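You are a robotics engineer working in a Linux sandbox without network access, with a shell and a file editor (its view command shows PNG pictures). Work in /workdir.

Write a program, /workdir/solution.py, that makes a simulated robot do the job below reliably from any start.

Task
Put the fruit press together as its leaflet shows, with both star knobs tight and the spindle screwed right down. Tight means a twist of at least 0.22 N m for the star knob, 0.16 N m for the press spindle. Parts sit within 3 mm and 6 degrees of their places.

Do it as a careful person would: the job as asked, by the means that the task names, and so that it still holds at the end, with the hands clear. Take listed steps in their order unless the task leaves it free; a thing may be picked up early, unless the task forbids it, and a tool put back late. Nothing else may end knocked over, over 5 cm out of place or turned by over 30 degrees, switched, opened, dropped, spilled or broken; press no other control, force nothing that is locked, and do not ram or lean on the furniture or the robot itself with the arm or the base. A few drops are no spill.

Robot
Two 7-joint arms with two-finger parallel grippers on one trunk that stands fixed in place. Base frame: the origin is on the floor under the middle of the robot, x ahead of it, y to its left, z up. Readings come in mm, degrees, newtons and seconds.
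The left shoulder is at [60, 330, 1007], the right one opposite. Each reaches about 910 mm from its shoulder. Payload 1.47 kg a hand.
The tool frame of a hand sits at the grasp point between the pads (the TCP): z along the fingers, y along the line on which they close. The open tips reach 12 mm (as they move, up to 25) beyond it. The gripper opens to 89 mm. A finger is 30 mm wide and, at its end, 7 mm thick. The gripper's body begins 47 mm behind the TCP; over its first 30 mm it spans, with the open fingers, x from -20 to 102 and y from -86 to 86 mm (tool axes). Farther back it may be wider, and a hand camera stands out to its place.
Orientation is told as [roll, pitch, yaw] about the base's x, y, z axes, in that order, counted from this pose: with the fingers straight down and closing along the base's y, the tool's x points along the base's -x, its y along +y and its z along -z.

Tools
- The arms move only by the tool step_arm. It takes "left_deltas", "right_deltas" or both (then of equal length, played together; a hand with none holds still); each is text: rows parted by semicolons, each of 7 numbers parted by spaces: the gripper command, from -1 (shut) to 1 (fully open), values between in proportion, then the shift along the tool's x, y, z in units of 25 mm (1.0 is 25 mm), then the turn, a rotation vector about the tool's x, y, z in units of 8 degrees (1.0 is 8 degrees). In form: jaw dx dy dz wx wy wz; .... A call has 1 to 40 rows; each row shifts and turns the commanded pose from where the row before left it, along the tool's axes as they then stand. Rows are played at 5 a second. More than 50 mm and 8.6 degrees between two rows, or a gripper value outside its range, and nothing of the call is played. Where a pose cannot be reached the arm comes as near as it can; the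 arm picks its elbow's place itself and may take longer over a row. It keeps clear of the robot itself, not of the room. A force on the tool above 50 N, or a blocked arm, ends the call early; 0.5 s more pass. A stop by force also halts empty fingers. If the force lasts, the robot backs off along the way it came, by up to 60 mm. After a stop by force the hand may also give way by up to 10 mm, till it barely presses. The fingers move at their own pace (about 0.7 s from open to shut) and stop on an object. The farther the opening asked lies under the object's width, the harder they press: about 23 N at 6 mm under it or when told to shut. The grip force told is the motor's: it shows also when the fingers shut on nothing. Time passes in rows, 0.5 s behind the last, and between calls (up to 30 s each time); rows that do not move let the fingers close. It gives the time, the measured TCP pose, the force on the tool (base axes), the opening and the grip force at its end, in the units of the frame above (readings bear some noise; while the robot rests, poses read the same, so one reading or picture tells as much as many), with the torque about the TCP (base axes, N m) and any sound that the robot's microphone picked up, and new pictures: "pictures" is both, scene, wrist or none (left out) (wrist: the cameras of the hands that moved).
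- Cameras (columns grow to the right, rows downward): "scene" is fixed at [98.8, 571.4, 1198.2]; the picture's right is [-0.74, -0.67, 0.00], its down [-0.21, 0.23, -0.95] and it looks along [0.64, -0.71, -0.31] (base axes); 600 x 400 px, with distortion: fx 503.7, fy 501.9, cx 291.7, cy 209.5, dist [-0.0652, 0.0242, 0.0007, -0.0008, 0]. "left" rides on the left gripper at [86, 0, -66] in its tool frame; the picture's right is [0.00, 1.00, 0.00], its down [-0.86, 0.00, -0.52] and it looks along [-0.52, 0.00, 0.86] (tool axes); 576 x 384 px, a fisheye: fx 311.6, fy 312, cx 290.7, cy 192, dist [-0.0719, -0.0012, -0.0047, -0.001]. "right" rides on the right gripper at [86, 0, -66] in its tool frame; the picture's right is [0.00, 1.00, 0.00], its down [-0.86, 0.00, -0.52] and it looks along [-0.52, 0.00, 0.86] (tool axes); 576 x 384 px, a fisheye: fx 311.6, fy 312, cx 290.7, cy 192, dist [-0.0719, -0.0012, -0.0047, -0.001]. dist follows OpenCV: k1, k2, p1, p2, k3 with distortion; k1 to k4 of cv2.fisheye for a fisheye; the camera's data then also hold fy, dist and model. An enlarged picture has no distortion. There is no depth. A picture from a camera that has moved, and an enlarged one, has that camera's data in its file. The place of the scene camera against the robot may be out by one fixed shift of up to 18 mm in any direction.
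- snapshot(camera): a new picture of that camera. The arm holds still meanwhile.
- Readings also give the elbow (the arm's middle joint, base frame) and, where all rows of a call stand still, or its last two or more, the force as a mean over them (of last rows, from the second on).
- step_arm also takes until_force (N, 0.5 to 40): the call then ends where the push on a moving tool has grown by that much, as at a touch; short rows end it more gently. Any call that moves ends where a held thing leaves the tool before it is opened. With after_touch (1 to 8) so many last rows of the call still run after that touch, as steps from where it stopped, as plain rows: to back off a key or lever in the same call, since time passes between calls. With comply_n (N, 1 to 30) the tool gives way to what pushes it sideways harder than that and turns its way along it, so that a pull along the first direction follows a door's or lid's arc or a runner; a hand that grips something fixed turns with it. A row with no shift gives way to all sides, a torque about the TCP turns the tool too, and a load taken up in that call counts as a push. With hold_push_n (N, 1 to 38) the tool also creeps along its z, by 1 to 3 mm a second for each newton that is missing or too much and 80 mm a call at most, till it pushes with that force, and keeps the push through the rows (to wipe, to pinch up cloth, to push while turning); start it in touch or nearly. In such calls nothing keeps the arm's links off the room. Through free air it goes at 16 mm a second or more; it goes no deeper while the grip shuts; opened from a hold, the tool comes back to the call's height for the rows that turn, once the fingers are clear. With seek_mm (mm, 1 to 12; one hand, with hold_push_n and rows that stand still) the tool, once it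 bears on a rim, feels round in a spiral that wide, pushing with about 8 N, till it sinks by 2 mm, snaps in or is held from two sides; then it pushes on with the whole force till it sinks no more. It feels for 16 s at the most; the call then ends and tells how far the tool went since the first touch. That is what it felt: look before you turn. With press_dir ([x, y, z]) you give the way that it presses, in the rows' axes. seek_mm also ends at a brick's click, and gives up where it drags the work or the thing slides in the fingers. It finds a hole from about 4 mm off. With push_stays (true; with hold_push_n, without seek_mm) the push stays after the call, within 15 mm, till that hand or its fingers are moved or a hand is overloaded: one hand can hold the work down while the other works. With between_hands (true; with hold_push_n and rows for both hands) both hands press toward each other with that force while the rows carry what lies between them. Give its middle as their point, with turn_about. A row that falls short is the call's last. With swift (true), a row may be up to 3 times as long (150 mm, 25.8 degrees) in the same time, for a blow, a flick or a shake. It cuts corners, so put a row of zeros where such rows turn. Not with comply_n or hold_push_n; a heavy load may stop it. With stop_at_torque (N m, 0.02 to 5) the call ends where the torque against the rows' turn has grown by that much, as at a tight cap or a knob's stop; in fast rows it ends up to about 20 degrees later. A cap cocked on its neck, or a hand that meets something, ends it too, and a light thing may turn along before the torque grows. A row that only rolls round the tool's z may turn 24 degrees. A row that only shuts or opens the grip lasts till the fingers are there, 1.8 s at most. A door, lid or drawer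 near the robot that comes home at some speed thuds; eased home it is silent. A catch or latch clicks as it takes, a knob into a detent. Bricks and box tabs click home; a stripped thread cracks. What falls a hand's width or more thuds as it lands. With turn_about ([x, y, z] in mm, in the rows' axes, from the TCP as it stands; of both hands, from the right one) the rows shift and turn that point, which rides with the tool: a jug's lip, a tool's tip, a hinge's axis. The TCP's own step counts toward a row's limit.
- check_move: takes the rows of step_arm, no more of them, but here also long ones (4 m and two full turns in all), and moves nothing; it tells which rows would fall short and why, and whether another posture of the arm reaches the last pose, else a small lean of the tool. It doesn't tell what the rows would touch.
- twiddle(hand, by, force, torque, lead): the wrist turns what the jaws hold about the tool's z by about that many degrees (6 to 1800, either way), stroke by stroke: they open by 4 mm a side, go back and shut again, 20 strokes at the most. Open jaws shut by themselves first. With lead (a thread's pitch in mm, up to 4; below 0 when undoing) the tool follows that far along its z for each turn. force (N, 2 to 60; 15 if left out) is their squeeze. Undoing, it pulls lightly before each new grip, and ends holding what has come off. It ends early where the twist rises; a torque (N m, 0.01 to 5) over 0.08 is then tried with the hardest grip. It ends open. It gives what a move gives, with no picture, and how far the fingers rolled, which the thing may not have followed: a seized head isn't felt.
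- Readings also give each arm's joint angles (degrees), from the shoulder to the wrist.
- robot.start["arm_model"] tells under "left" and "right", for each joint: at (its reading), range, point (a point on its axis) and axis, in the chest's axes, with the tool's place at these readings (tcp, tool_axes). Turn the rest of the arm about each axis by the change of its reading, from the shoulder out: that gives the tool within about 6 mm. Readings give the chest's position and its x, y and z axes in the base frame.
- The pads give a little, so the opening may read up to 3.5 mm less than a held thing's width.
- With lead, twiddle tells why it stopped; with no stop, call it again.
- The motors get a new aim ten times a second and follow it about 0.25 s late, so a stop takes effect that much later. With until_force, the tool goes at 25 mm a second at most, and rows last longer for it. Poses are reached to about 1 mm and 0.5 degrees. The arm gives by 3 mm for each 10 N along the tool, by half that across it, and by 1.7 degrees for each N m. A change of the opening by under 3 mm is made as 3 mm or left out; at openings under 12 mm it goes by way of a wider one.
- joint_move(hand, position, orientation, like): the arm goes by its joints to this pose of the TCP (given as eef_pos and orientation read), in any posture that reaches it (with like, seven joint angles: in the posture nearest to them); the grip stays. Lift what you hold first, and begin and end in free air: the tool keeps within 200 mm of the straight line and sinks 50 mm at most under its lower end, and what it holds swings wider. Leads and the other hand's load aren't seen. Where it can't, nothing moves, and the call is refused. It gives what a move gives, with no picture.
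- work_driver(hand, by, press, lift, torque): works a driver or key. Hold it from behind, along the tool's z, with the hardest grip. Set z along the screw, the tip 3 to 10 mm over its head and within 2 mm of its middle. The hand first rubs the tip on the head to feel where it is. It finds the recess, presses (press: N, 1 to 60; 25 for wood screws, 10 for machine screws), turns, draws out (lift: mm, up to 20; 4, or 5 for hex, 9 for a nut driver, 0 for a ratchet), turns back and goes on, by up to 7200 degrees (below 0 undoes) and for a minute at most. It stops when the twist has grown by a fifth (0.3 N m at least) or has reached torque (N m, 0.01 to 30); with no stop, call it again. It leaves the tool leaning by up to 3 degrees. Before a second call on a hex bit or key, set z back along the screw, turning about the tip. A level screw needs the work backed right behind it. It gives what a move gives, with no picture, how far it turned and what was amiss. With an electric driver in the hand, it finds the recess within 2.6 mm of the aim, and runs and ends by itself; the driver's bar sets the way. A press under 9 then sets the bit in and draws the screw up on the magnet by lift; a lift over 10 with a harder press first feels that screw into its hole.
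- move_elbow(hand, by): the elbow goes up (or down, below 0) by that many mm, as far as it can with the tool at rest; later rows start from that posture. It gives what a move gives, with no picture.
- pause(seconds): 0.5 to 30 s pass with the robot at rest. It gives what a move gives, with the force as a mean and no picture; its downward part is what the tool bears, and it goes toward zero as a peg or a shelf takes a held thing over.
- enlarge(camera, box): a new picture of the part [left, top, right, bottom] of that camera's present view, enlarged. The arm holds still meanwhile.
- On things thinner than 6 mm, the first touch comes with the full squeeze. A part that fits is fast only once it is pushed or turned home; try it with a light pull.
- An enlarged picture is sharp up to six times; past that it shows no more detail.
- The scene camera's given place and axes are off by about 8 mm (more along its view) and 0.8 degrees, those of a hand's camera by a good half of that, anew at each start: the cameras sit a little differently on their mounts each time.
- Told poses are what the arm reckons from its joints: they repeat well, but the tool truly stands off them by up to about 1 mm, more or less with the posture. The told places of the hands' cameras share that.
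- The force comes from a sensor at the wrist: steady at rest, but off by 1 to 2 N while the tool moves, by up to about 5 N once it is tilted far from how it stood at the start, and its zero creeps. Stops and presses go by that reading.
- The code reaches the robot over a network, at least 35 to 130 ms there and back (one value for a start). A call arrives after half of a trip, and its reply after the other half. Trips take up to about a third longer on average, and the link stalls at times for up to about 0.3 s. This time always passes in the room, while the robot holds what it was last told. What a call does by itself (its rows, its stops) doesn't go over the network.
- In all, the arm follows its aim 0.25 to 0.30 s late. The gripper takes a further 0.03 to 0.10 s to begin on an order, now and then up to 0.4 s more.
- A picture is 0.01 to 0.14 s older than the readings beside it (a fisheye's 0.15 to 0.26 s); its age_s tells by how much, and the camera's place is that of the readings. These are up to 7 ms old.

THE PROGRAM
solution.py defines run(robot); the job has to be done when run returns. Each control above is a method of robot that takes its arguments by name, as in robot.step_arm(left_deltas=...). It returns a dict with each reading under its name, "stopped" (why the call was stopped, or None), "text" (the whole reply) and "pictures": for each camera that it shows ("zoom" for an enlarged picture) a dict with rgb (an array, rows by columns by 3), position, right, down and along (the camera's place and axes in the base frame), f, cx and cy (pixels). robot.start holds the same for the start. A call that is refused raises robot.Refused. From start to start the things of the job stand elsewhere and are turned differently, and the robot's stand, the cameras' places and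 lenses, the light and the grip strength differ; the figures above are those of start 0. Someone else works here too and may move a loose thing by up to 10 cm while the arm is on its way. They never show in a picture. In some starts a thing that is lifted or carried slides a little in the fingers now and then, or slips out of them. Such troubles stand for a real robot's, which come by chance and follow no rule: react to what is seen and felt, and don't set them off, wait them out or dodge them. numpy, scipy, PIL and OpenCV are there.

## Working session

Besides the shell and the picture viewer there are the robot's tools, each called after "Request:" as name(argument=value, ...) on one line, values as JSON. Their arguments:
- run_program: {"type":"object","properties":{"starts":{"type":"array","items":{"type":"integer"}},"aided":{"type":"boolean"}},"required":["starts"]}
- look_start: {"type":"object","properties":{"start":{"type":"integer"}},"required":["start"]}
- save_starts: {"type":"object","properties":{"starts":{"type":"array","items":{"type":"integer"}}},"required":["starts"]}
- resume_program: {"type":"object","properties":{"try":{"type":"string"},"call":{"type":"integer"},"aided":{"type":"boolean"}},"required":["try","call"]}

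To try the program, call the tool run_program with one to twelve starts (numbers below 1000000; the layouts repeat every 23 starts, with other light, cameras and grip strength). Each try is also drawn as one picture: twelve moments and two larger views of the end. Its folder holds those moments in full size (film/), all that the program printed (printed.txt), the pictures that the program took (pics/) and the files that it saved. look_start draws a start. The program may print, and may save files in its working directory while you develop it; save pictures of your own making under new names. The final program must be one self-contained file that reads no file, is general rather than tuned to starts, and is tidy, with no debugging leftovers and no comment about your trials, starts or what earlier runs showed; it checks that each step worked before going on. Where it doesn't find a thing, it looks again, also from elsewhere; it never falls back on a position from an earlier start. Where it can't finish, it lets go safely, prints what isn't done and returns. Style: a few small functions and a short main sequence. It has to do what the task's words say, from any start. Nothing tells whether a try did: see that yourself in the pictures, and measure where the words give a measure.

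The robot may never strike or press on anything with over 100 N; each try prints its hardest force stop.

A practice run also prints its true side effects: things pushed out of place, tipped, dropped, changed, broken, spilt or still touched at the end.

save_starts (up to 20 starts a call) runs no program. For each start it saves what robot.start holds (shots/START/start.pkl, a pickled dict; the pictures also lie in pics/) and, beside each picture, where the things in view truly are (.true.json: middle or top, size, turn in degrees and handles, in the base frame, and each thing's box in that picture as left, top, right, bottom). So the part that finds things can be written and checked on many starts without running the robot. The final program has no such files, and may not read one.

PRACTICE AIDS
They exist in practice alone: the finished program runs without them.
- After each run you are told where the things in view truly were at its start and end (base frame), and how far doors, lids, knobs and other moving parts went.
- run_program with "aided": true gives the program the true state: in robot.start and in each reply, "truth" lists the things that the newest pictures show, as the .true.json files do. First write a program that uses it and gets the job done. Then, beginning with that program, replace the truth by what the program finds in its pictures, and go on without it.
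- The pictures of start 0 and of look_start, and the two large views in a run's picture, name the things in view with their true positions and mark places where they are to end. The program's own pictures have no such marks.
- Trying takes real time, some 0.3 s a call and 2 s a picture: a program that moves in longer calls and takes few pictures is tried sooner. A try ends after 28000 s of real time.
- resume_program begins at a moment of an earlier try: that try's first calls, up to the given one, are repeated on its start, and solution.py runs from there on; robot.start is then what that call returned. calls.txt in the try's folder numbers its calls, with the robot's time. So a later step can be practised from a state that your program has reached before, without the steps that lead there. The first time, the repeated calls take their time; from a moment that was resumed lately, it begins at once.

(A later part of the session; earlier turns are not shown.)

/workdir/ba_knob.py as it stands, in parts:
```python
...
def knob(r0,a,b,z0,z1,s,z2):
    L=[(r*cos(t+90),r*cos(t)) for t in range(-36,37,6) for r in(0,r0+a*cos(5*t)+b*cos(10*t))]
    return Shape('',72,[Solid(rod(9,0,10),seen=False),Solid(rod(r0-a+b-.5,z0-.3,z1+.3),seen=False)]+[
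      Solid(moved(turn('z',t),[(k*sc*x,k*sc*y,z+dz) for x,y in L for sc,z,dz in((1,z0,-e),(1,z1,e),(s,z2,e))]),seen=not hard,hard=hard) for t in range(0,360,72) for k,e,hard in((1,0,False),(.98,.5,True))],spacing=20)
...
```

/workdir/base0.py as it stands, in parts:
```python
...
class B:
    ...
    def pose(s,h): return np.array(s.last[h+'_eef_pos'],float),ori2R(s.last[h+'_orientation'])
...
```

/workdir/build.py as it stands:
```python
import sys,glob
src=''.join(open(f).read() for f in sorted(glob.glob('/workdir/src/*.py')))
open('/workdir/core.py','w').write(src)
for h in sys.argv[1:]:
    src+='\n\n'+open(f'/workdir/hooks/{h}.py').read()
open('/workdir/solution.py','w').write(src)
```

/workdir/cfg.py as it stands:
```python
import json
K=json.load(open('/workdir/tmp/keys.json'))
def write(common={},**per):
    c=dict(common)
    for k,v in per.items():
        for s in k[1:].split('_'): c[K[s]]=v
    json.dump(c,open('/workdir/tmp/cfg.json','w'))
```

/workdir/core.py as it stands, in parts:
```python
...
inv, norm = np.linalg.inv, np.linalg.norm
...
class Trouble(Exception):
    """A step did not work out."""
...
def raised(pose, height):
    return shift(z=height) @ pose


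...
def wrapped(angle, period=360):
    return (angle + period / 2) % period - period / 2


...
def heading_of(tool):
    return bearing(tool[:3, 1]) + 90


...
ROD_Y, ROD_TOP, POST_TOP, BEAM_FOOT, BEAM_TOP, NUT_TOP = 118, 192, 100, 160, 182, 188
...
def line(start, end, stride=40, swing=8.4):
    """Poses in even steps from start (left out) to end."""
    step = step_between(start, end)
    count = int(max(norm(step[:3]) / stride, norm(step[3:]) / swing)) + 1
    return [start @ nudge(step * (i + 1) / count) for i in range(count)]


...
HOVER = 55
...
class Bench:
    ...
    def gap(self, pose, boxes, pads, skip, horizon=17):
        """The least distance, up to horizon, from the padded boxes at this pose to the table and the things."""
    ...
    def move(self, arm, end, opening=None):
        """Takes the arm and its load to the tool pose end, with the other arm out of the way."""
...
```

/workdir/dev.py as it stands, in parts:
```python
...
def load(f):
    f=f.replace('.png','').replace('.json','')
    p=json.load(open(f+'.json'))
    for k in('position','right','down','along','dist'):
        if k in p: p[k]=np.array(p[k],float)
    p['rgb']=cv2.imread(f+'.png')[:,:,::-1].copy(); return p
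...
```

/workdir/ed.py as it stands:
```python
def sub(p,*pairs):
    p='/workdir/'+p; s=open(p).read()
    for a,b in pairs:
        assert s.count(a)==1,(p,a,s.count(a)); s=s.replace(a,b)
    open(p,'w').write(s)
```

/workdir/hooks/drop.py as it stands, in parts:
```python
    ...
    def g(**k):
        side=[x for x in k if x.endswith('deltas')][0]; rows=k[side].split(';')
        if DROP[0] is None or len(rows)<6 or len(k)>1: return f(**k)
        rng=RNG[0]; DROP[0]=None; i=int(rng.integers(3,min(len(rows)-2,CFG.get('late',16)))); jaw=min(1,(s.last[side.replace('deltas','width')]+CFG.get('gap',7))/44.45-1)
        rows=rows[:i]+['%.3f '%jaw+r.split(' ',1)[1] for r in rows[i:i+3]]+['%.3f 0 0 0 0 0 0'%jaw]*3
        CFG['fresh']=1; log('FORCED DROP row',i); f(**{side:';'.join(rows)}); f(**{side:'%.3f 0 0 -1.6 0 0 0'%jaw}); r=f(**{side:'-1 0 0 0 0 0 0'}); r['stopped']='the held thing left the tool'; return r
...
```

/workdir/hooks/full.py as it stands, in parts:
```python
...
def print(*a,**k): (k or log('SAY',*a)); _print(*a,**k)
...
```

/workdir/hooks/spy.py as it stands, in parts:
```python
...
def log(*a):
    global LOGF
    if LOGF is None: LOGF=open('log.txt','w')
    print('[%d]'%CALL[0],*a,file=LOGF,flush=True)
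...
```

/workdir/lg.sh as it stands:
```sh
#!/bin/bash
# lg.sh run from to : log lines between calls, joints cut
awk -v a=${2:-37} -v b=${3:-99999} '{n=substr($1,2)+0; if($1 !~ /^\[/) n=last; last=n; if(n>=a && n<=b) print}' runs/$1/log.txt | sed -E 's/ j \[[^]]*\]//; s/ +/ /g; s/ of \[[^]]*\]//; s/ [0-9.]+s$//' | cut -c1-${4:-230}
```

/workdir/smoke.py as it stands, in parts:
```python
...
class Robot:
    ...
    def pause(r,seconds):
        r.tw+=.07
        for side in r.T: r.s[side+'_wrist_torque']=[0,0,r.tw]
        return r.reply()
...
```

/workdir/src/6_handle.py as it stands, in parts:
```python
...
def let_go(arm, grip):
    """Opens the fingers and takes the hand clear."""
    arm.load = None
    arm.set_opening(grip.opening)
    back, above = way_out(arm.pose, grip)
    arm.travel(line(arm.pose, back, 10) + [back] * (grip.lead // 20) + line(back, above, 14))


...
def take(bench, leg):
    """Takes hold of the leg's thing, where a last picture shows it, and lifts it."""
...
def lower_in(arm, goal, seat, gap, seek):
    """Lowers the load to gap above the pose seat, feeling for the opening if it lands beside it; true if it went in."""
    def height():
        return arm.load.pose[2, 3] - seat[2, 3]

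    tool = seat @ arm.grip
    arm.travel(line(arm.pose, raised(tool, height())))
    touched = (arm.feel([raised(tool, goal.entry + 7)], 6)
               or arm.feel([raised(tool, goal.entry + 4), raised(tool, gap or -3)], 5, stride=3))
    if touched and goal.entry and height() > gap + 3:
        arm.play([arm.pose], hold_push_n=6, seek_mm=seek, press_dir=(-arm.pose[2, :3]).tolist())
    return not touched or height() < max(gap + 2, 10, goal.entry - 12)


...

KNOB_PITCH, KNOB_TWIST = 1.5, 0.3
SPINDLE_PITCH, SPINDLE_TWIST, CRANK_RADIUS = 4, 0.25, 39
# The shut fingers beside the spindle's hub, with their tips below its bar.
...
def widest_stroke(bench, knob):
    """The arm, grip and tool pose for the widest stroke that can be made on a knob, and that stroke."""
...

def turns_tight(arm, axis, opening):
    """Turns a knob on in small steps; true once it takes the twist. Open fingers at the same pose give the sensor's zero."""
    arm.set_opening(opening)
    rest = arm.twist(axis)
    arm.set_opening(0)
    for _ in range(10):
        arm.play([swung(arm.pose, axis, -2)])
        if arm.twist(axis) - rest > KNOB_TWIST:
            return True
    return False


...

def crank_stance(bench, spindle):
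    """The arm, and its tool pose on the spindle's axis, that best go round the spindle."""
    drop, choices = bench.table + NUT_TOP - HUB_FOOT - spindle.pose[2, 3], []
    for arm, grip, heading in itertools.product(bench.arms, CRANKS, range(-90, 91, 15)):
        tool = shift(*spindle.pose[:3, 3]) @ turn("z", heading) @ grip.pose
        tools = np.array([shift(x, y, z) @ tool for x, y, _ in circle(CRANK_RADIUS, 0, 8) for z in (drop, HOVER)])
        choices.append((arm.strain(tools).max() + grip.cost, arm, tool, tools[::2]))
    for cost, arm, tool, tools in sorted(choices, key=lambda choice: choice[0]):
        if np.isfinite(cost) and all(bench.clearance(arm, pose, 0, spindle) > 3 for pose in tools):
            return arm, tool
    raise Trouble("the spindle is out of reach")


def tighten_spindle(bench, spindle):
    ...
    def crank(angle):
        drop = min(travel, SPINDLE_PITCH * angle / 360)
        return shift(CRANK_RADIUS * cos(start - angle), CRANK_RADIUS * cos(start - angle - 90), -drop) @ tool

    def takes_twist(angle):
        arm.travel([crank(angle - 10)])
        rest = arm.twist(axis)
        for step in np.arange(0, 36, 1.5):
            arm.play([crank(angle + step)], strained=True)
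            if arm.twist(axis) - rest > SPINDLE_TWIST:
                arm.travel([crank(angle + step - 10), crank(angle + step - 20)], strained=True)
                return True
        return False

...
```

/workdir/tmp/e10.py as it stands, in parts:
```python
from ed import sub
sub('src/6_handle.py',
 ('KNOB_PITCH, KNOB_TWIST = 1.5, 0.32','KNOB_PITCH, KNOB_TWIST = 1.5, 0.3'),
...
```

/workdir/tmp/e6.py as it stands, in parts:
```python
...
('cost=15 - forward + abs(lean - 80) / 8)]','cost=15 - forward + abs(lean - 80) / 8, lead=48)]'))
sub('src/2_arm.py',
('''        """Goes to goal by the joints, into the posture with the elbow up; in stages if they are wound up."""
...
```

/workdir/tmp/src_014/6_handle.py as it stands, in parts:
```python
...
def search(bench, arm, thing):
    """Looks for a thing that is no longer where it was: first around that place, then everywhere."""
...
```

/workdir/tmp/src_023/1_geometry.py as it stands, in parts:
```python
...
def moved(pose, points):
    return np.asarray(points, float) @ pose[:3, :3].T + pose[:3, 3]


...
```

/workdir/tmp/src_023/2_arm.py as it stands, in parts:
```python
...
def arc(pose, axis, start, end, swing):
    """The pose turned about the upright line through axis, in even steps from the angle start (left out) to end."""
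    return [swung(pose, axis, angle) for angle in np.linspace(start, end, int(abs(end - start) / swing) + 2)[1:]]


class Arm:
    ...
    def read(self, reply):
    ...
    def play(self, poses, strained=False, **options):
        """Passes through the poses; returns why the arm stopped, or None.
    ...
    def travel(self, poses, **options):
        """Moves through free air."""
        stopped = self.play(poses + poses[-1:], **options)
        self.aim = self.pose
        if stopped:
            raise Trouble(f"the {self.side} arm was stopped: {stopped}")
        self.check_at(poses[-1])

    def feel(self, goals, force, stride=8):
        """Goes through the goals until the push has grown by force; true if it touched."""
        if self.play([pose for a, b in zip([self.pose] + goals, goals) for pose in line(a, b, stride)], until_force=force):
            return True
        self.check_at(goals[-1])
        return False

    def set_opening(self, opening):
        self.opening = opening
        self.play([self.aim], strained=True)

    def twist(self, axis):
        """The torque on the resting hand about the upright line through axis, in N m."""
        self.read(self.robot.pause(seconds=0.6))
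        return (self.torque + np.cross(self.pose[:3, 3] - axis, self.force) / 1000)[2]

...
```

```bash
cd /workdir; ./lg.sh 026_start23 0 999 200 | sed -E 's/\{[^}]*\}/{}/' | tail -34
```

```text
[372] base(725,-200|0) aflet(856,-201|-3) rack(671,104|-90) hoop(766,-576|57) plate(857,110|-168) sbeam(725,-200|90) indle(653,-470|90) stand(653,-470|91) leeve(725,-82|-30) leeve(725,-318|-30) knob(7
[372] table 739.3866400233868 ['[5.88 -6.70 4.89 -0.08 0.03 0.30]', '[-0.81 -3.84 -0.67 0.18 0.44 0.20]']
[372] STROKE right 144 (714 -86 955) lean40 h21 [725.2 -81.8 921.4]
[373] r t619 6 [713.7 -86.3 984.6] [0.4 40.0 -159.0] F [0.3 -0.1 0.8] T [-0.03 0.09 0.03] w 45.6
[374] fit star knob pics 374 1 at [724.8 -81.7 921.5] step [-0.4 0.1 0.1 0.0 0.0 3.5] score 0.08 share 1.00
[374] fit star knob pics 374 1 at [725.2 -81.8 921.6] step [0.1 0.1 0.2 0.0 0.0 3.8] score 0.80 share 1.00
[374] fit star knob pics 374 1 at [725.6 -81.1 921.3] step [0.1 0.6 -0.1 0.0 0.0 -13.0] score 0.48 share 1.00
[374] YAW first -23.2 s0.80
[375] r t620 2 [713.9 -86.2 984.4] [-0.2 39.9 -158.9] F [0.1 0.0 0.8] T [-0.03 0.05 0.02] w 45.6
[376] r t622 5 [713.9 -86.3 954.5] [-0.2 39.9 -159.4] F [-0.4 0.0 0.9] T [-0.03 0.02 0.00] w 45.6
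[378] r t624 1 [713.9 -86.3 954.9] [-0.1 39.9 -159.3] F [-0.7 -0.4 0.9] T [0.11 0.02 -0.05] w 33.6
[379] r t625 1 [713.9 -86.3 954.9] [-0.1 39.9 -159.3] F [0.0 0.5 -1.5] T [-0.26 -0.01 0.00] w 33.6
[379] RAW pull [0.4 0.6 -2.5] z 954.9 grip 22.0
[380] r t626 1 [714.0 -86.3 954.9] [-0.1 39.8 -159.2] F [-0.3 0.2 -5.4] T [0.04 0.06 0.06] w 33.6
[380] RAW pull [0.1 0.3 -6.4] z 954.9 grip 22.5
[381] r t627 1 [714.0 -86.3 955.0] [-0.2 39.7 -159.3] F [-1.2 0.4 -9.1] T [0.00 0.12 -0.04] w 33.6
[381] RAW pull [-0.8 0.5 -10.1] z 955.0 grip 22.8
[382] r t628 1 [714.0 -86.3 955.0] [-0.2 39.5 -159.3] F [0.0 0.5 -12.4] T [-0.02 0.14 -0.01] w 33.6
[382] RAW pull [0.4 0.6 -13.4] z 955.0 grip 22.3
[383] r t629 1 [714.1 -85.9 955.2] [-0.2 39.5 -159.3] F [0.9 0.1 -13.4] T [-0.18 0.15 0.10] w 33.6
[383] RAW pull [1.3 0.2 -14.4] z 955.2 grip 23.0
[384] r t629 1 [714.1 -85.9 955.2] [-0.3 39.3 -159.3] F [1.9 0.3 -16.0] T [-0.06 0.15 0.00] w 33.6
[384] RAW pull [2.3 0.4 -17.0] z 955.2 grip 23.3
[385] r t630 1 [714.1 -85.9 955.2] [-0.3 39.2 -159.3] F [2.4 -0.3 -16.9] T [-0.06 0.25 -0.04] w 33.6
[385] RAW pull [2.8 -0.2 -17.9] z 955.2 grip 22.5
[386] r t631 1 [714.1 -85.9 955.3] [-0.2 39.2 -159.2] F [1.2 -1.7 -18.9] T [-0.06 0.25 -0.03] w 33.6
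[386] RAW pull [1.6 -1.6 -19.9] z 955.3 grip 22.9
[387] r t634 1 [713.5 -87.3 954.6] [-0.4 40.2 -159.3] F [0.0 0.5 0.7] T [-0.08 0.06 -0.03] w 45.6
[388] r t635 4 [714.3 -86.6 996.4] [-0.5 40.2 -159.3] F [0.0 0.2 0.7] T [-0.06 0.05 -0.01] w 45.6
[388] SAY Not done: experiment; the right arm fell short.
[389] r t639 13 [619.0 -538.7 1082.2] [0.4 25.1 -179.9] F [-0.3 -0.3 0.5] T [0.04 -0.01 0.03] w 45.6
[390] r t641 1 [619.9 -539.5 1079.5] [-0.1 24.9 179.8] F [-0.3 0.1 0.5] T [-0.02 -0.02 -0.01] w 45.6
[390] END real 1117 rss 132 cpu 3
```

```bash
cd /workdir; export OMP_NUM_THREADS=1 OPENBLAS_NUM_THREADS=1; python - <<'EOF'
from cfg import write
write(dict(state='/workdir/runs/025_start23/state_372.pkl',tests=[['grip',0,4],['grip',-6,0],['grip',-11,0],['grip',8,0],['grip',13,0],['press',1,3],['press',-1,3],['press',1,5],['press',-1,5]]))
EOF
python build.py spy full drop knobexp
```

```text
(no output)
```

Request:
resume_program(try="025_start23", call=372, aided=true)

```text
start 23: the program ran to its end; ended at 788 s after 119 calls; force stops 0; side effects: none; picture: runs/027_start23/film.png
truly, at the start (base frame, mm): basket stave middle [634.0, 200.0, 796.0], turned -90.0 degrees; basket stave middle [634.0, 162.0, 796.0], turned -90.0 degrees; basket stave middle [634.0, 124.0, 796.0], turned -90.0 degrees; basket stave middle [634.0, 86.0, 796.0], turned -90.0 degrees; basket stave middle [634.0, 48.0, 796.0], turned -90.0 degrees; basket stave middle [634.0, 10.0, 796.0], turned -90.0 degrees; basket stave middle [706.0, 200.0, 796.0], turned -90.0 degrees; basket stave middle [706.0, 162.0, 796.0], turned -90.0 degrees; basket stave middle [706.0, 124.0, 796.0], turned -90.0 degrees; basket stave middle [706.0, 86.0, 796.0], turned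 -90.0 degrees; basket stave middle [706.0, 48.0, 796.0], turned -90.0 degrees; basket stave middle [706.0, 10.0, 796.0], turned -90.0 degrees; basket hoop middle [765.0, -576.0, 749.0], turned 96.0 degrees; pressing plate middle [857.0, 110.0, 782.0], turned -90.0 degrees; press crossbeam middle [540.0, -156.0, 754.0], turned 87.0 degrees; spacer sleeve middle [614.0, -167.0, 770.0], turned 116.0 degrees
truly, at the end (base frame, mm): basket stave middle [634.0, 200.0, 796.0], turned -90.0 degrees; basket stave middle [634.0, 162.0, 796.0], turned -90.0 degrees; basket stave middle [634.0, 124.0, 796.0], turned -90.0 degrees; basket stave middle [634.0, 86.0, 796.0], turned -90.0 degrees; basket stave middle [634.0, 48.0, 796.0], turned -90.0 degrees; basket stave middle [634.0, 10.0, 796.0], turned -90.0 degrees; basket stave middle [706.0, 200.0, 796.0], turned -90.0 degrees; basket stave middle [706.0, 162.0, 796.0], turned -90.0 degrees; basket stave middle [706.0, 124.0, 796.0], turned -90.0 degrees; basket stave middle [706.0, 86.0, 796.0], turned -90.0 degrees; basket stave middle [706.0, 48.0, 796.0], turned -90.0 degrees; basket stave middle [706.0, 10.0, 796.0], turned -90.0 degrees; basket hoop middle [765.0, -576.0, 749.0], turned 96.0 degrees; pressing plate middle [857.0, 110.0, 782.0], turned -90.0 degrees; press crossbeam middle [725.0, -200.0, 914.0], turned 90.0 degrees; spacer sleeve middle [724.0, -319.0, 870.0], turned 117.0 degrees
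```

```bash
cd /workdir; grep -a "RAW\|YAW\|SAY\|crack\|stopped\|Error" runs/027_start23/log.txt | cut -c1-200
```

```text
[374] YAW first -23.2 s0.80
[382] RAW 0.39/33.9 0.27/33.6 0.51/32.4 0.48/33.6
[385] YAW ['grip', 0, 4] -24.6 s0.81
[393] RAW 0.34/33.9 0.23/33.6 0.23/32.4 0.48/33.6
[396] YAW ['grip', -6, 0] -25.7 s0.85
[404] RAW 0.38/33.9 0.24/33.6 0.23/32.4 0.48/33.3
[407] YAW ['grip', -11, 0] -26.9 s0.82
[415] RAW 0.36/33.6 0.45/33.6 0.21/33.6 0.33/33.6
[418] YAW ['grip', 8, 0] -27.7 s0.84
[426] RAW 0.33/33.6 0.39/33.6 0.32/33.6 0.56/33.3
[429] YAW ['grip', 13, 0] -28.3 s0.87
[433] RAW in [-1.9 1.5 0.3] -0.00 88.8
[441] RAW 0.05/0.03/3N -0.00/0.01/4N 0.08/0.08/4N 0.03/0.06/5N
[444] YAW ['press', 1, 3] -28.6 s0.76
[448] RAW in [2.6 -2.3 -0.2] 0.04 88.8
[456] RAW 0.01/-0.00/3N 0.06/0.06/3N 0.08/0.10/4N 0.09/0.10/4N
[459] YAW ['press', -1, 3] -28.2 s0.79
[463] RAW in [-3.2 2.9 1.1] -0.02 88.8
[471] RAW 0.02/0.03/4N 0.00/0.01/5N 0.11/0.07/5N 0.07/0.09/8N
[474] YAW ['press', 1, 5] -28.4 s0.79
[478] RAW in [3.5 -2.3 -0.6] 0.03 88.8
[486] RAW 0.03/0.04/3N 0.02/0.04/3N 0.01/0.04/4N 0.06/0.09/3N
[489] YAW ['press', -1, 5] -28.0 s0.73
```

```bash
cd /workdir; export OMP_NUM_THREADS=1 OPENBLAS_NUM_THREADS=1; cat > tmp/e11.py <<'EOF'
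from ed import sub
import re
s=open('src/6_handle.py').read()
a=s.index('def turns_tight'); b=s.index('def crank_stance')
s=s[:a]+'''def slow_stroke(arm, start, axis):
    """Turns a knob slowly by one step of its lobes, with the fingers slipping if it is tight; gives the mean twist.

    Single readings scatter, and the sensor's zero shifts as the hand turns; open fingers at both ends tell that zero.
    """
    opening, zero, twists = arm.opening, arm.twist(axis), []
    arm.set_opening(0)
    for angle in range(0, SLOW_SWEEP, 9):
        arm.play(arc(start, axis, -angle, -angle - 9, 2.5), strained=True)
        twists.append(arm.twist(axis))
    arm.set_opening(opening)
    return np.mean(twists) - (zero + arm.twist(axis)) / 2


def tighten_knob(bench, knob):
    """Screws a knob down stroke by stroke; after a stiff one, a slow one tells whether it takes the twist."""
    arm, grip, tool, sweep = widest_stroke(bench, knob)
    axis, seat = knob.pose[:3, 3], bench.table + BEAM_TOP
    full, stiff = 360 * (axis[2] - seat) / KNOB_PITCH, False
    bench.move(arm, raised(tool, HOVER), grip.opening)
    arm.feel([tool], 6)
    for turned in range(0, int(full) + 1800, sweep):
        start = raised(tool, -KNOB_PITCH * min(turned + sweep / 2, full) / 360)
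        back = wrapped(heading_of(start) - heading_of(arm.aim) - sweep / 2) + sweep / 2
        arm.travel(arc(start, axis, -back, 0, 22), strained=True, swift=True)
        if stiff and slow_stroke(arm, start, axis) > KNOB_TWIST:
            knob.pose = raised(knob.pose, seat - axis[2])
            let_go(arm, grip)
            if turned < full - 600:
                raise Trouble("a star knob jams above the crossbeam")
            return
        arm.set_opening(0)
        stiff = bool(arm.play(arc(start, axis, -SLOW_SWEEP * stiff, -sweep, 8), strained=True, stop_at_torque=0.2))
        arm.set_opening(grip.opening)
    let_go(arm, grip)
    raise Trouble("a star knob does not come tight")


'''+s[b:]
open('src/6_handle.py','w').write(s)
sub('src/6_handle.py',
 ('KNOB_PITCH, KNOB_TWIST = 1.5, 0.3','KNOB_PITCH, KNOB_TWIST, SLOW_SWEEP = 1.5, 0.26, 36'),
 ('''        arm.travel([crank(angle - 10)])
        rest = arm.twist(axis)
        for step in np.arange(0, 36, 1.5):
            arm.play([crank(angle + step)], strained=True)
            if arm.twist(axis) - rest > SPINDLE_TWIST:
''','''        arm.travel([crank(angle - 10)] * 3)
        twists = [arm.twist(axis)]
        for step in np.arange(0, 36, 1.5):
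            arm.play([crank(angle + step)] * 4, strained=True)
            twists.append(arm.twist(axis))
            if np.mean(twists[-2:]) - twists[0] > SPINDLE_TWIST:
'''),
 ('4, 0.25, 39','4, 0.24, 39'))
sub('src/2_arm.py',
 ('''        """The torque on the resting hand about the upright line through axis, in N m."""
        self.read(self.robot.pause(seconds=0.6))
''','''        """The torque on the hand about the upright line through axis, in N m."""
'''))
EOF
PYTHONPATH=. python tmp/e11.py
cat > t56.py <<'EOF'
import re,glob,sys,numpy as np
def rd(l):
    m=re.search(r'\[([-\d. ]+)\] \[([-\d. ]+)\] F \[([-\d. ]+)\] T \[([-\d. ]+)\] w ([\d.]+)',l)
    return m and [np.array(g.split(),float) for g in m.groups()]
from scipy.spatial.transform import Rotation as R
for run in sorted(sum([glob.glob('runs/'+p+'*') for p in sys.argv[1:]],[])):
    L=open(run+'/log.txt',errors='ignore').read().split('\n')
    for i,l in enumerate(L):
        if ' TAKE ' in l: take=l; m=re.search(r'put \(\d+ -?\d+ (\d+)\).*gap(\d+)',l); z0=float(m.group(1))-float(m.group(2))
        if 'seek_mm' in l:
            a,b=rd(L[i-1]),rd(l); rot=(R.from_euler('xyz',b[1],True)*R.from_euler('xyz',a[1],True).inv()).as_rotvec(degrees=True)
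            nxt=next((x for x in L[i+1:i+12] if ' fit ' in x),''); sc=re.search(r'of \[(\d+) .*score (\S+)',nxt)
            print(run[5:],l.split()[0],take.split()[2],'h %.0f>%.0f'%(a[0][2]-z0,b[0][2]-z0),'side %.1f'%np.linalg.norm((b[0]-a[0])[:2]),'tilt %.1f'%np.linalg.norm(rot[:2]),'released' if rd(L[i+1]) and rd(L[i+1])[4]>b[4]+2 else 'KEPT',sc and sc.group(2))
EOF
python t56.py 019 020 021 022 023 024 025 | awk '$3!="stave"' ; python t56.py 019 020 021 022 023 024 025 | awk '$3=="stave"' | wc -l; grep -a -c "TAKE crossbeam" runs/02[1-5]*/log.txt | awk -F: '{s+=$2} END{print s}'
```

```text
019_start0 [325] sleeve h 15>0 side 1.6 tilt 1.0 released 0.91
019_start0 [343] sleeve h 80>1 side 0.8 tilt 0.1 released 0.92
019_start3 [492] sleeve h 3>1 side 0.7 tilt 0.1 released 0.93
019_start4 [509] pressing h 82>80 side 0.6 tilt 0.4 KEPT 0.90
019_start4 [517] pressing h 81>81 side 5.6 tilt 0.6 KEPT 0.87
019_start4 [525] pressing h 81>80 side 6.1 tilt 0.5 KEPT 0.83
019_start4 [579] sleeve h 80>1 side 0.7 tilt 0.3 released 0.93
019_start4 [635] crossbeam h 17>10 side 0.5 tilt 2.6 KEPT 0.32
019_start8 [697] sleeve h 22>4 side 0.5 tilt 1.1 released 0.95
019_start9 [465] sleeve h 82>2 side 0.8 tilt 0.9 released 0.94
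019_start9 [705] crossbeam h 23>1 side 1.4 tilt 0.2 released 0.92
020_start12 [55] sleeve h 5>1 side 1.5 tilt 0.5 released 0.97
020_start12 [204] crossbeam h 19>-1 side 4.1 tilt 1.1 released 0.84
020_start17 [51] sleeve h 21>1 side 0.6 tilt 0.2 released 0.94
020_start17 [163] spindle h 3>3 side 2.2 tilt 0.6 released 0.70
020_start5 [128] crossbeam h 23>1 side 0.6 tilt 0.7 released 0.86
020_start7 [149] crossbeam h 12>-0 side 2.2 tilt 0.4 released 0.97
021_start31 [350] crossbeam h 12>1 side 1.3 tilt 4.7 released 0.88
021_start33 [349] crossbeam h 21>11 side 0.4 tilt 0.2 released 0.69
021_start37 [281] sleeve h 28>0 side 1.6 tilt 0.4 released 0.92
021_start37 [318] crossbeam h 21>-3 side 1.8 tilt 0.2 released 0.98
021_start42 [308] crossbeam h 14>-0 side 0.9 tilt 2.0 released 0.91
022_start53 [261] pressing h 6>6 side 2.5 tilt 0.3 released 0.62
022_start53 [309] crossbeam h 17>2 side 0.4 tilt 1.8 released 0.96
022_start54 [350] sleeve h 80>-0 side 0.5 tilt 0.0 released 0.92
022_start54 [366] crossbeam h 20>-1 side 1.2 tilt 2.3 released 0.94
022_start56 [309] crossbeam h 22>0 side 0.5 tilt 0.8 released 0.95
022_start58 [359] crossbeam h 13>-1 side 0.5 tilt 1.0 released 0.86
023_start23 [317] crossbeam h 13>-0 side 0.9 tilt 1.5 released 0.91
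023_start25 [343] crossbeam h 31>22 side 2.6 tilt 1.0 KEPT 0.82
023_start25 [351] crossbeam h 19>-0 side 2.3 tilt 0.7 released 0.93
023_start27 [330] crossbeam h 30>-0 side 0.6 tilt 0.4 released 0.93
023_start28 [340] sleeve h 20>-1 side 5.2 tilt 1.2 released 0.95
023_start28 [399] crossbeam h 30>-0 side 2.4 tilt 2.2 released 0.94
023_start38 [861] spindle h 2>1 side 0.2 tilt 1.8 released 0.85
023_start40 [311] crossbeam h 13>1 side 0.8 tilt 1.8 released 0.95
023_start41 [299] sleeve h 2>-1 side 1.1 tilt 0.4 released 0.94
023_start41 [317] crossbeam h 23>1 side 0.8 tilt 3.0 released 0.95
023_start41 [609] spindle h 3>2 side 0.9 tilt 2.2 released 0.86
024_start41 [51] sleeve h 8>-1 side 0.9 tilt 0.1 released 0.91
025_start23 [51] sleeve h 23>-1 side 1.2 tilt 1.0 released 0.91
025_start29 [81] crossbeam h 30>16 side 0.6 tilt 8.5 released 0.18
025_start40 [55] sleeve h 21>1 side 2.8 tilt 0.3 released 0.93
025_start40 [71] sleeve h 16>1 side 0.1 tilt 0.2 released 0.94
025_start54 [81] crossbeam h 21>-0 side 1.2 tilt 1.9 released 0.92
13
31
```

```bash
cd /workdir; export OMP_NUM_THREADS=1 OPENBLAS_NUM_THREADS=1; cat > tmp/e12.py <<'EOF'
from ed import sub
sub('src/6_handle.py',
 ('''    if touched and goal.entry and height() > gap + 3:
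        arm.play([arm.pose], hold_push_n=6, seek_mm=seek, press_dir=(-arm.pose[2, :3]).tolist())
    return not touched or height() < max(gap + 2, 10, goal.entry - 12)
''','''    landed = arm.pose
    if touched and goal.entry and height() > gap + 3:
        arm.play([landed], hold_push_n=6, seek_mm=seek, press_dir=(-landed[2, :3]).tolist())
    upper_end = (arm.load.points - moved(seat, arm.load.shape.points))[:, 2].max()
    if touched and upper_end > max(gap + 3, 11, goal.entry - 11):
        arm.play(line(arm.pose, raised(landed, 2), 8))
        return False
    return True
'''))
EOF
PYTHONPATH=. python tmp/e12.py; python t56.py 019 020 021 022 023 024 025 | awk '$3=="stave"'; grep -n "^SOCKET\|^HOOP_FOOT\|ROD_TOP" src/1_geometry.py | head -5; sed -n '/^class Thing/,/^# --/p' src/1_geometry.py | head -40
```

```text
019_start3 [288] stave h 14>-0 side 0.9 tilt 0.2 released 0.99
019_start4 [387] stave h 18>15 side 1.6 tilt 0.2 KEPT 0.72
021_start31 [234] stave h 15>1 side 0.3 tilt 0.4 released 1.00
021_start42 [177] stave h 4>1 side 0.4 tilt 1.2 released 1.00
022_start53 [51] stave h 5>2 side 2.2 tilt 0.2 released 1.00
022_start60 [162] stave h 15>-1 side 1.5 tilt 0.6 released 1.00
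022_start60 [184] stave h 14>-1 side 1.3 tilt 0.5 released 1.00
022_start60 [200] stave h 13>-2 side 1.3 tilt 0.9 released 0.98
023_start25 [111] stave h 18>3 side 0.1 tilt 0.0 released 1.00
023_start28 [270] stave h 16>12 side 0.7 tilt 0.4 KEPT 0.81
023_start36 [251] stave h 15>1 side 0.5 tilt 0.2 released 1.00
023_start36 [345] stave h 15>-2 side 1.0 tilt 0.4 released 0.98
023_start41 [192] stave h 5>3 side 0.7 tilt 0.3 released 0.99
237:ROD_Y, ROD_TOP, POST_TOP, BEAM_FOOT, BEAM_TOP, NUT_TOP = 118, 192, 100, 160, 182, 188
238:SOCKET_RADIUS, SOCKET_FLOOR, SOCKET_TOP, HOOP_FOOT = 60, 27, 46, 113
246:      for radius, z0, z1 in ((16.7, 20.4, 28.5), (10.8, 29, POST_TOP), (3.8, POST_TOP, ROD_TOP - 1.5)))],
class Thing:
    def __init__(self, shape, pose):
        self.shape, self.pose = shape, pose
        self.fitted = self.astray = self.in_doubt = False

    @property
    def middle(self):
        return moved(self.pose, self.shape.middle)

    @property
    def points(self):
        return moved(self.pose, self.shape.points)

    def contains(self, points):
        points = moved(inv(self.pose), points)
        return np.any([solid.outside(points).max(axis=1) < 0 for solid in self.shape.solids if solid.hard], axis=0)

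    def hides(self, points, eye):
        points, eye = moved(inv(self.pose), points), moved(inv(self.pose), eye)
        return np.any([solid.hides(points, eye) for solid in self.shape.solids if solid.hard], axis=0)


# Heights on the press count from the table.
ROD_Y, ROD_TOP, POST_TOP, BEAM_FOOT, BEAM_TOP, NUT_TOP = 118, 192, 100, 160, 182, 188
SOCKET_RADIUS, SOCKET_FLOOR, SOCKET_TOP, HOOP_FOOT = 60, 27, 46, 113

BASE = Shape("base", 180, [
    Solid(slab(99.6, 154.7, 1.4, 20.2)), Solid(lathe((90.5, 20.5), (91.3, 39.7)), hard=False), disc(86.7, 39.7),
    *ring(87.2, 90.8, 20, 39.4), *ring(52, 70, 20, SOCKET_TOP), Solid(rod(87, 20, SOCKET_FLOOR), seen=False),
    Solid(slab(14, 5, 20, 34) - (104, 0, 0), seen=False),
    *(disc(3.8, 22, x, y) for x in (-82, 82) for y in (-138, 138)),
    *(Solid(rod(radius, z0, z1, y=y)) for y in (-ROD_Y, ROD_Y)
      for radius, z0, z1 in ((16.7, 20.4, 28.5), (10.8, 29, POST_TOP), (3.8, POST_TOP, ROD_TOP - 1.5)))],
    [("red", np.vstack([circle(30, 25), circle(80, 30)])),
     ("wood", grid((-85, -45, 45, 85), (-140, -105, 105, 140), [20]))], spacing=7)
STAVE = Shape("stave", 180, [Solid(np.vstack([slab(11.9, 5, 3, 97), slab(10.8, 3.9, 0, 100)]))],
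              [("pale wood", grid((-8, 8), [0], range(5, 96, 15)))], spacing=3, ends_alike=True)
SLOTS = [shift(x, y, 6) for x in range(-95, 96, 38) for y in (-36, 36)]
RACK = Shape("stave rack", 180, [
    Solid(slab(119.2, 47.3, 0, 5)), *(Solid(slab(119, 11, 5, 22) + (0, y, 0), seen=False) for y in (-36, 36))], spacing=7)
```

```bash
cd /workdir; export OMP_NUM_THREADS=1 OPENBLAS_NUM_THREADS=1; sed -i 's/max(gap + 3, 11, goal.entry - 11)/max(gap + 3, 10, goal.entry - 11)/' src/6_handle.py; cat >> hooks/full.py <<'EOF'
_slow=slow_stroke
def slow_stroke(arm,start,axis):
    v=_slow(arm,start,axis); log('SLOW %.2f'%v); return v
EOF
python -c "
from cfg import write; write({})"; python build.py spy full drop; python smoke.py 3 0.03 2>&1 | tail -3; cp -r src tmp/src_028; cat smoke.py | head -70
```

```text
STEP FAILED star knobs a star knob does not come tight
STEP FAILED spindle the spindle does not come right down and tight
smoke end: calls 503 robot time 1053
"""control-flow test of solution.py on a kinematic fake robot: python smoke.py START [slip chance]"""
import sys,os,pickle,runpy,numpy as np,json,glob,re
s=int(sys.argv[1]); slip=float(sys.argv[2]) if len(sys.argv)>2 else 0
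os.makedirs('/workdir/tmp/smoke',exist_ok=True); os.chdir('/workdir/tmp/smoke')
ns={'__name__':'sol'}; exec(compile(open('/workdir/solution.py').read(),'solution.py','exec'),ns); N=type('N',(),ns)
W=pickle.load(open('/workdir/tmp/worlds.pkl','rb'))[s]; rng=np.random.default_rng(0)
SH=dict(base=N.BASE,rack=N.RACK,leaflet=N.LEAFLET,hoop=N.HOOP,plate=N.PLATE,beam=N.BEAM,sleeve=N.SLEEVE,knob=N.KNOB,spindle=N.SPINDLE,stand=N.STAND,stave=N.STAVE)
world=[N.Thing(SH[k.rstrip('0123456789')],p) for k,p in W.items()]
start=pickle.load(open(f'/workdir/shots/{s}/start.pkl','rb')); start['truth']=json.load(open(f'/workdir/shots/{s}/pics/000_scene.true.json'))['things']
B=[]; init=N.Bench.__init__
def binit(b,r): init(b,r); B.append(b)
N.Bench.__init__=binit
class Robot:
    class Refused(Exception): pass
    def __init__(r):
        r.start=start; r.s={k:v for k,v in start.items() if k not in('pictures',)}; r.n=0; r.T={}; r.tw=0; r.turn=0
        for side in('left','right'): r.setp(side,r.s[side+'_eef_pos'],r.s[side+'_orientation'])
    def setp(r,side,p,o):
        T=N.shift(*p); T[:3,:3]=N.Rotation.from_euler('xyz',o,degrees=True).as_matrix(); r.T[side]=T@N.DOWNWARD
    def reply(r,stopped=None,dt=.5):
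        r.n+=1; r.s['time']+=dt; r.s['left_joint angles']=r.s['right_joint angles']=[0,0,0,110,0,60,0]
        for side,T in r.T.items():
            r.s[side+'_eef_pos']=T[:3,3].tolist(); r.s[side+'_orientation']=N.Rotation.from_matrix((T@np.linalg.inv(N.DOWNWARD))[:3,:3]).as_euler('xyz',degrees=True).tolist()
        return dict(r.s,stopped=stopped,text='')
    def joint_move(r,hand,position,orientation,like=None): r.setp(hand,position,orientation); return r.reply()
    def pause(r,seconds):
        r.tw+=.07
        for side in r.T: r.s[side+'_wrist_torque']=[0,0,r.tw]
        return r.reply()
    def enlarge(r,camera,box):
        assert all(isinstance(v,int) for v in box)
        return dict(pictures=dict(zoom=dict(rgb=rng.integers(100,140,(96,96,3),dtype=np.uint8),f=100.,cx=48.,cy=48.)),truth=[dict(name=t.shape.name,centre=t.middle.tolist(),tilt=float(N.angle_between(t.pose[:3,2],N.UP)),yaw=0,foot_top_z=[740,750]) for t in world])
    def step_arm(r,**k):
        side=[x for x in k if x.endswith('deltas')][0][:-7]; rows=np.array([[float(v) for v in row.split()] for row in k[side+'_deltas'].split(';')]); arm=[a for a in B[-1].arms if a.side==side][0]
        assert len(rows)<=40 and np.abs(rows[:,0]).max()<=1; m=3 if k.get('swift') else 1
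        for row in rows:
            assert np.linalg.norm(row[1:4])*25<=50*m and np.linalg.norm(row[4:])*8<=8.6*m,row
            r.T[side]=r.T[side]@N.nudge(row[1:]*(25,25,25,8,8,8))
        want=(rows[-1,0]+1)*44.45; w=r.s[side+'_width']; stopped=None
        if want>.1: r.s[side+'_width']=want
        elif len(rows)==1 and not rows[0,1:].any() and w>0 and not arm.load: r.s[side+'_width']=GRIP[0].width
        elif len(rows)>1 and not arm.load and 'stop_at_torque' not in k: r.s[side+'_width']=0
        if arm.load and len(rows)>6 and len(k)==1 and rng.random()<slip: r.s[side+'_width']=0; stopped='the held thing left the tool'
        r.s[side+'_wrist_force']=[0,0,-5 if len(rows)==1 and len(k)==1 and 1<np.linalg.norm(rows[0,1:4])*25<2.1 else 0]
        if 'stop_at_torque' in k or ('until_force' in k and len(rows)>30 and w==0):
            r.turn+=1; stopped='torque' if r.turn%16==0 else None
        return r.reply(stopped,.5+.2*len(rows))
GRIP=[None]; take=ns['take']
def tk(bench,leg): GRIP[0]=leg.grip; return take(bench,leg)
ns['take']=tk
def fit(views,thing,spans,others=(),frame=None): return N.Match(thing.pose,.9 if thing.pose[2,3]<945 or frame is not None else .1,1,np.eye(6))
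ns['_fit' if '_fit' in ns else 'fit']=fit
def examine(bench,shape,point):
    for _ in range(999):
        t=N.Thing(shape,N.shift(rng.uniform(520,750),rng.uniform(-500,400),740)@N.turn('z',rng.uniform(0,360))@N.RESTS[shape][min(1,len(N.RESTS[shape])-1)])
        if bench.gap(N.raised(t.pose,20),shape.boxes,0,None,40)>19: world.append(t); return .9,t
ns['_examine' if '_examine' in ns else 'examine']=examine
N.Overview.candidates=lambda s,marks,area,levels,slope,apart:[(.8,N.shift(600,0,740))]
N.View.compare=lambda *a:None
N.Bench.could_rest=lambda *a:True
N.View.table_tones=lambda s,t:np.zeros(3)
def find(bench,views,shape):
    c=[t for t in world if t.shape.name==shape.name and not any(o.shape is t.shape and np.allclose(o.pose,t.pose) for o in bench.things)]
    return N.Thing(shape,c[0].pose) if c else None
ns['find']=find; ns['calibrate']=lambda *a:None
R=Robot(); ns['run'](R); print('smoke end: calls',R.n,'robot time %.0f'%R.s['time'])
```

```bash
cd /workdir; export OMP_NUM_THREADS=1 OPENBLAS_NUM_THREADS=1; python - <<'EOF'
s=open('smoke.py').read()
s=s.replace("        if 'stop_at_torque' in k or (","        r.tw=r.tw+.15 if len(rows)==4 and len(k)==1 else 0; r.s[side+'_wrist_torque']=[0,0,r.tw]\n        if 'stop_at_torque' in k or (")
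open('smoke.py','w').write(s)
EOF
python smoke.py 3 0.03 2>&1 | tail -3; grep -a "SLOW" tmp/smoke/log.txt
```

```text
Trying again, as the stave slipped out of the fingers
smoke end: calls 467 robot time 983
[433] SLOW 0.38
[521] SLOW 0.38
```

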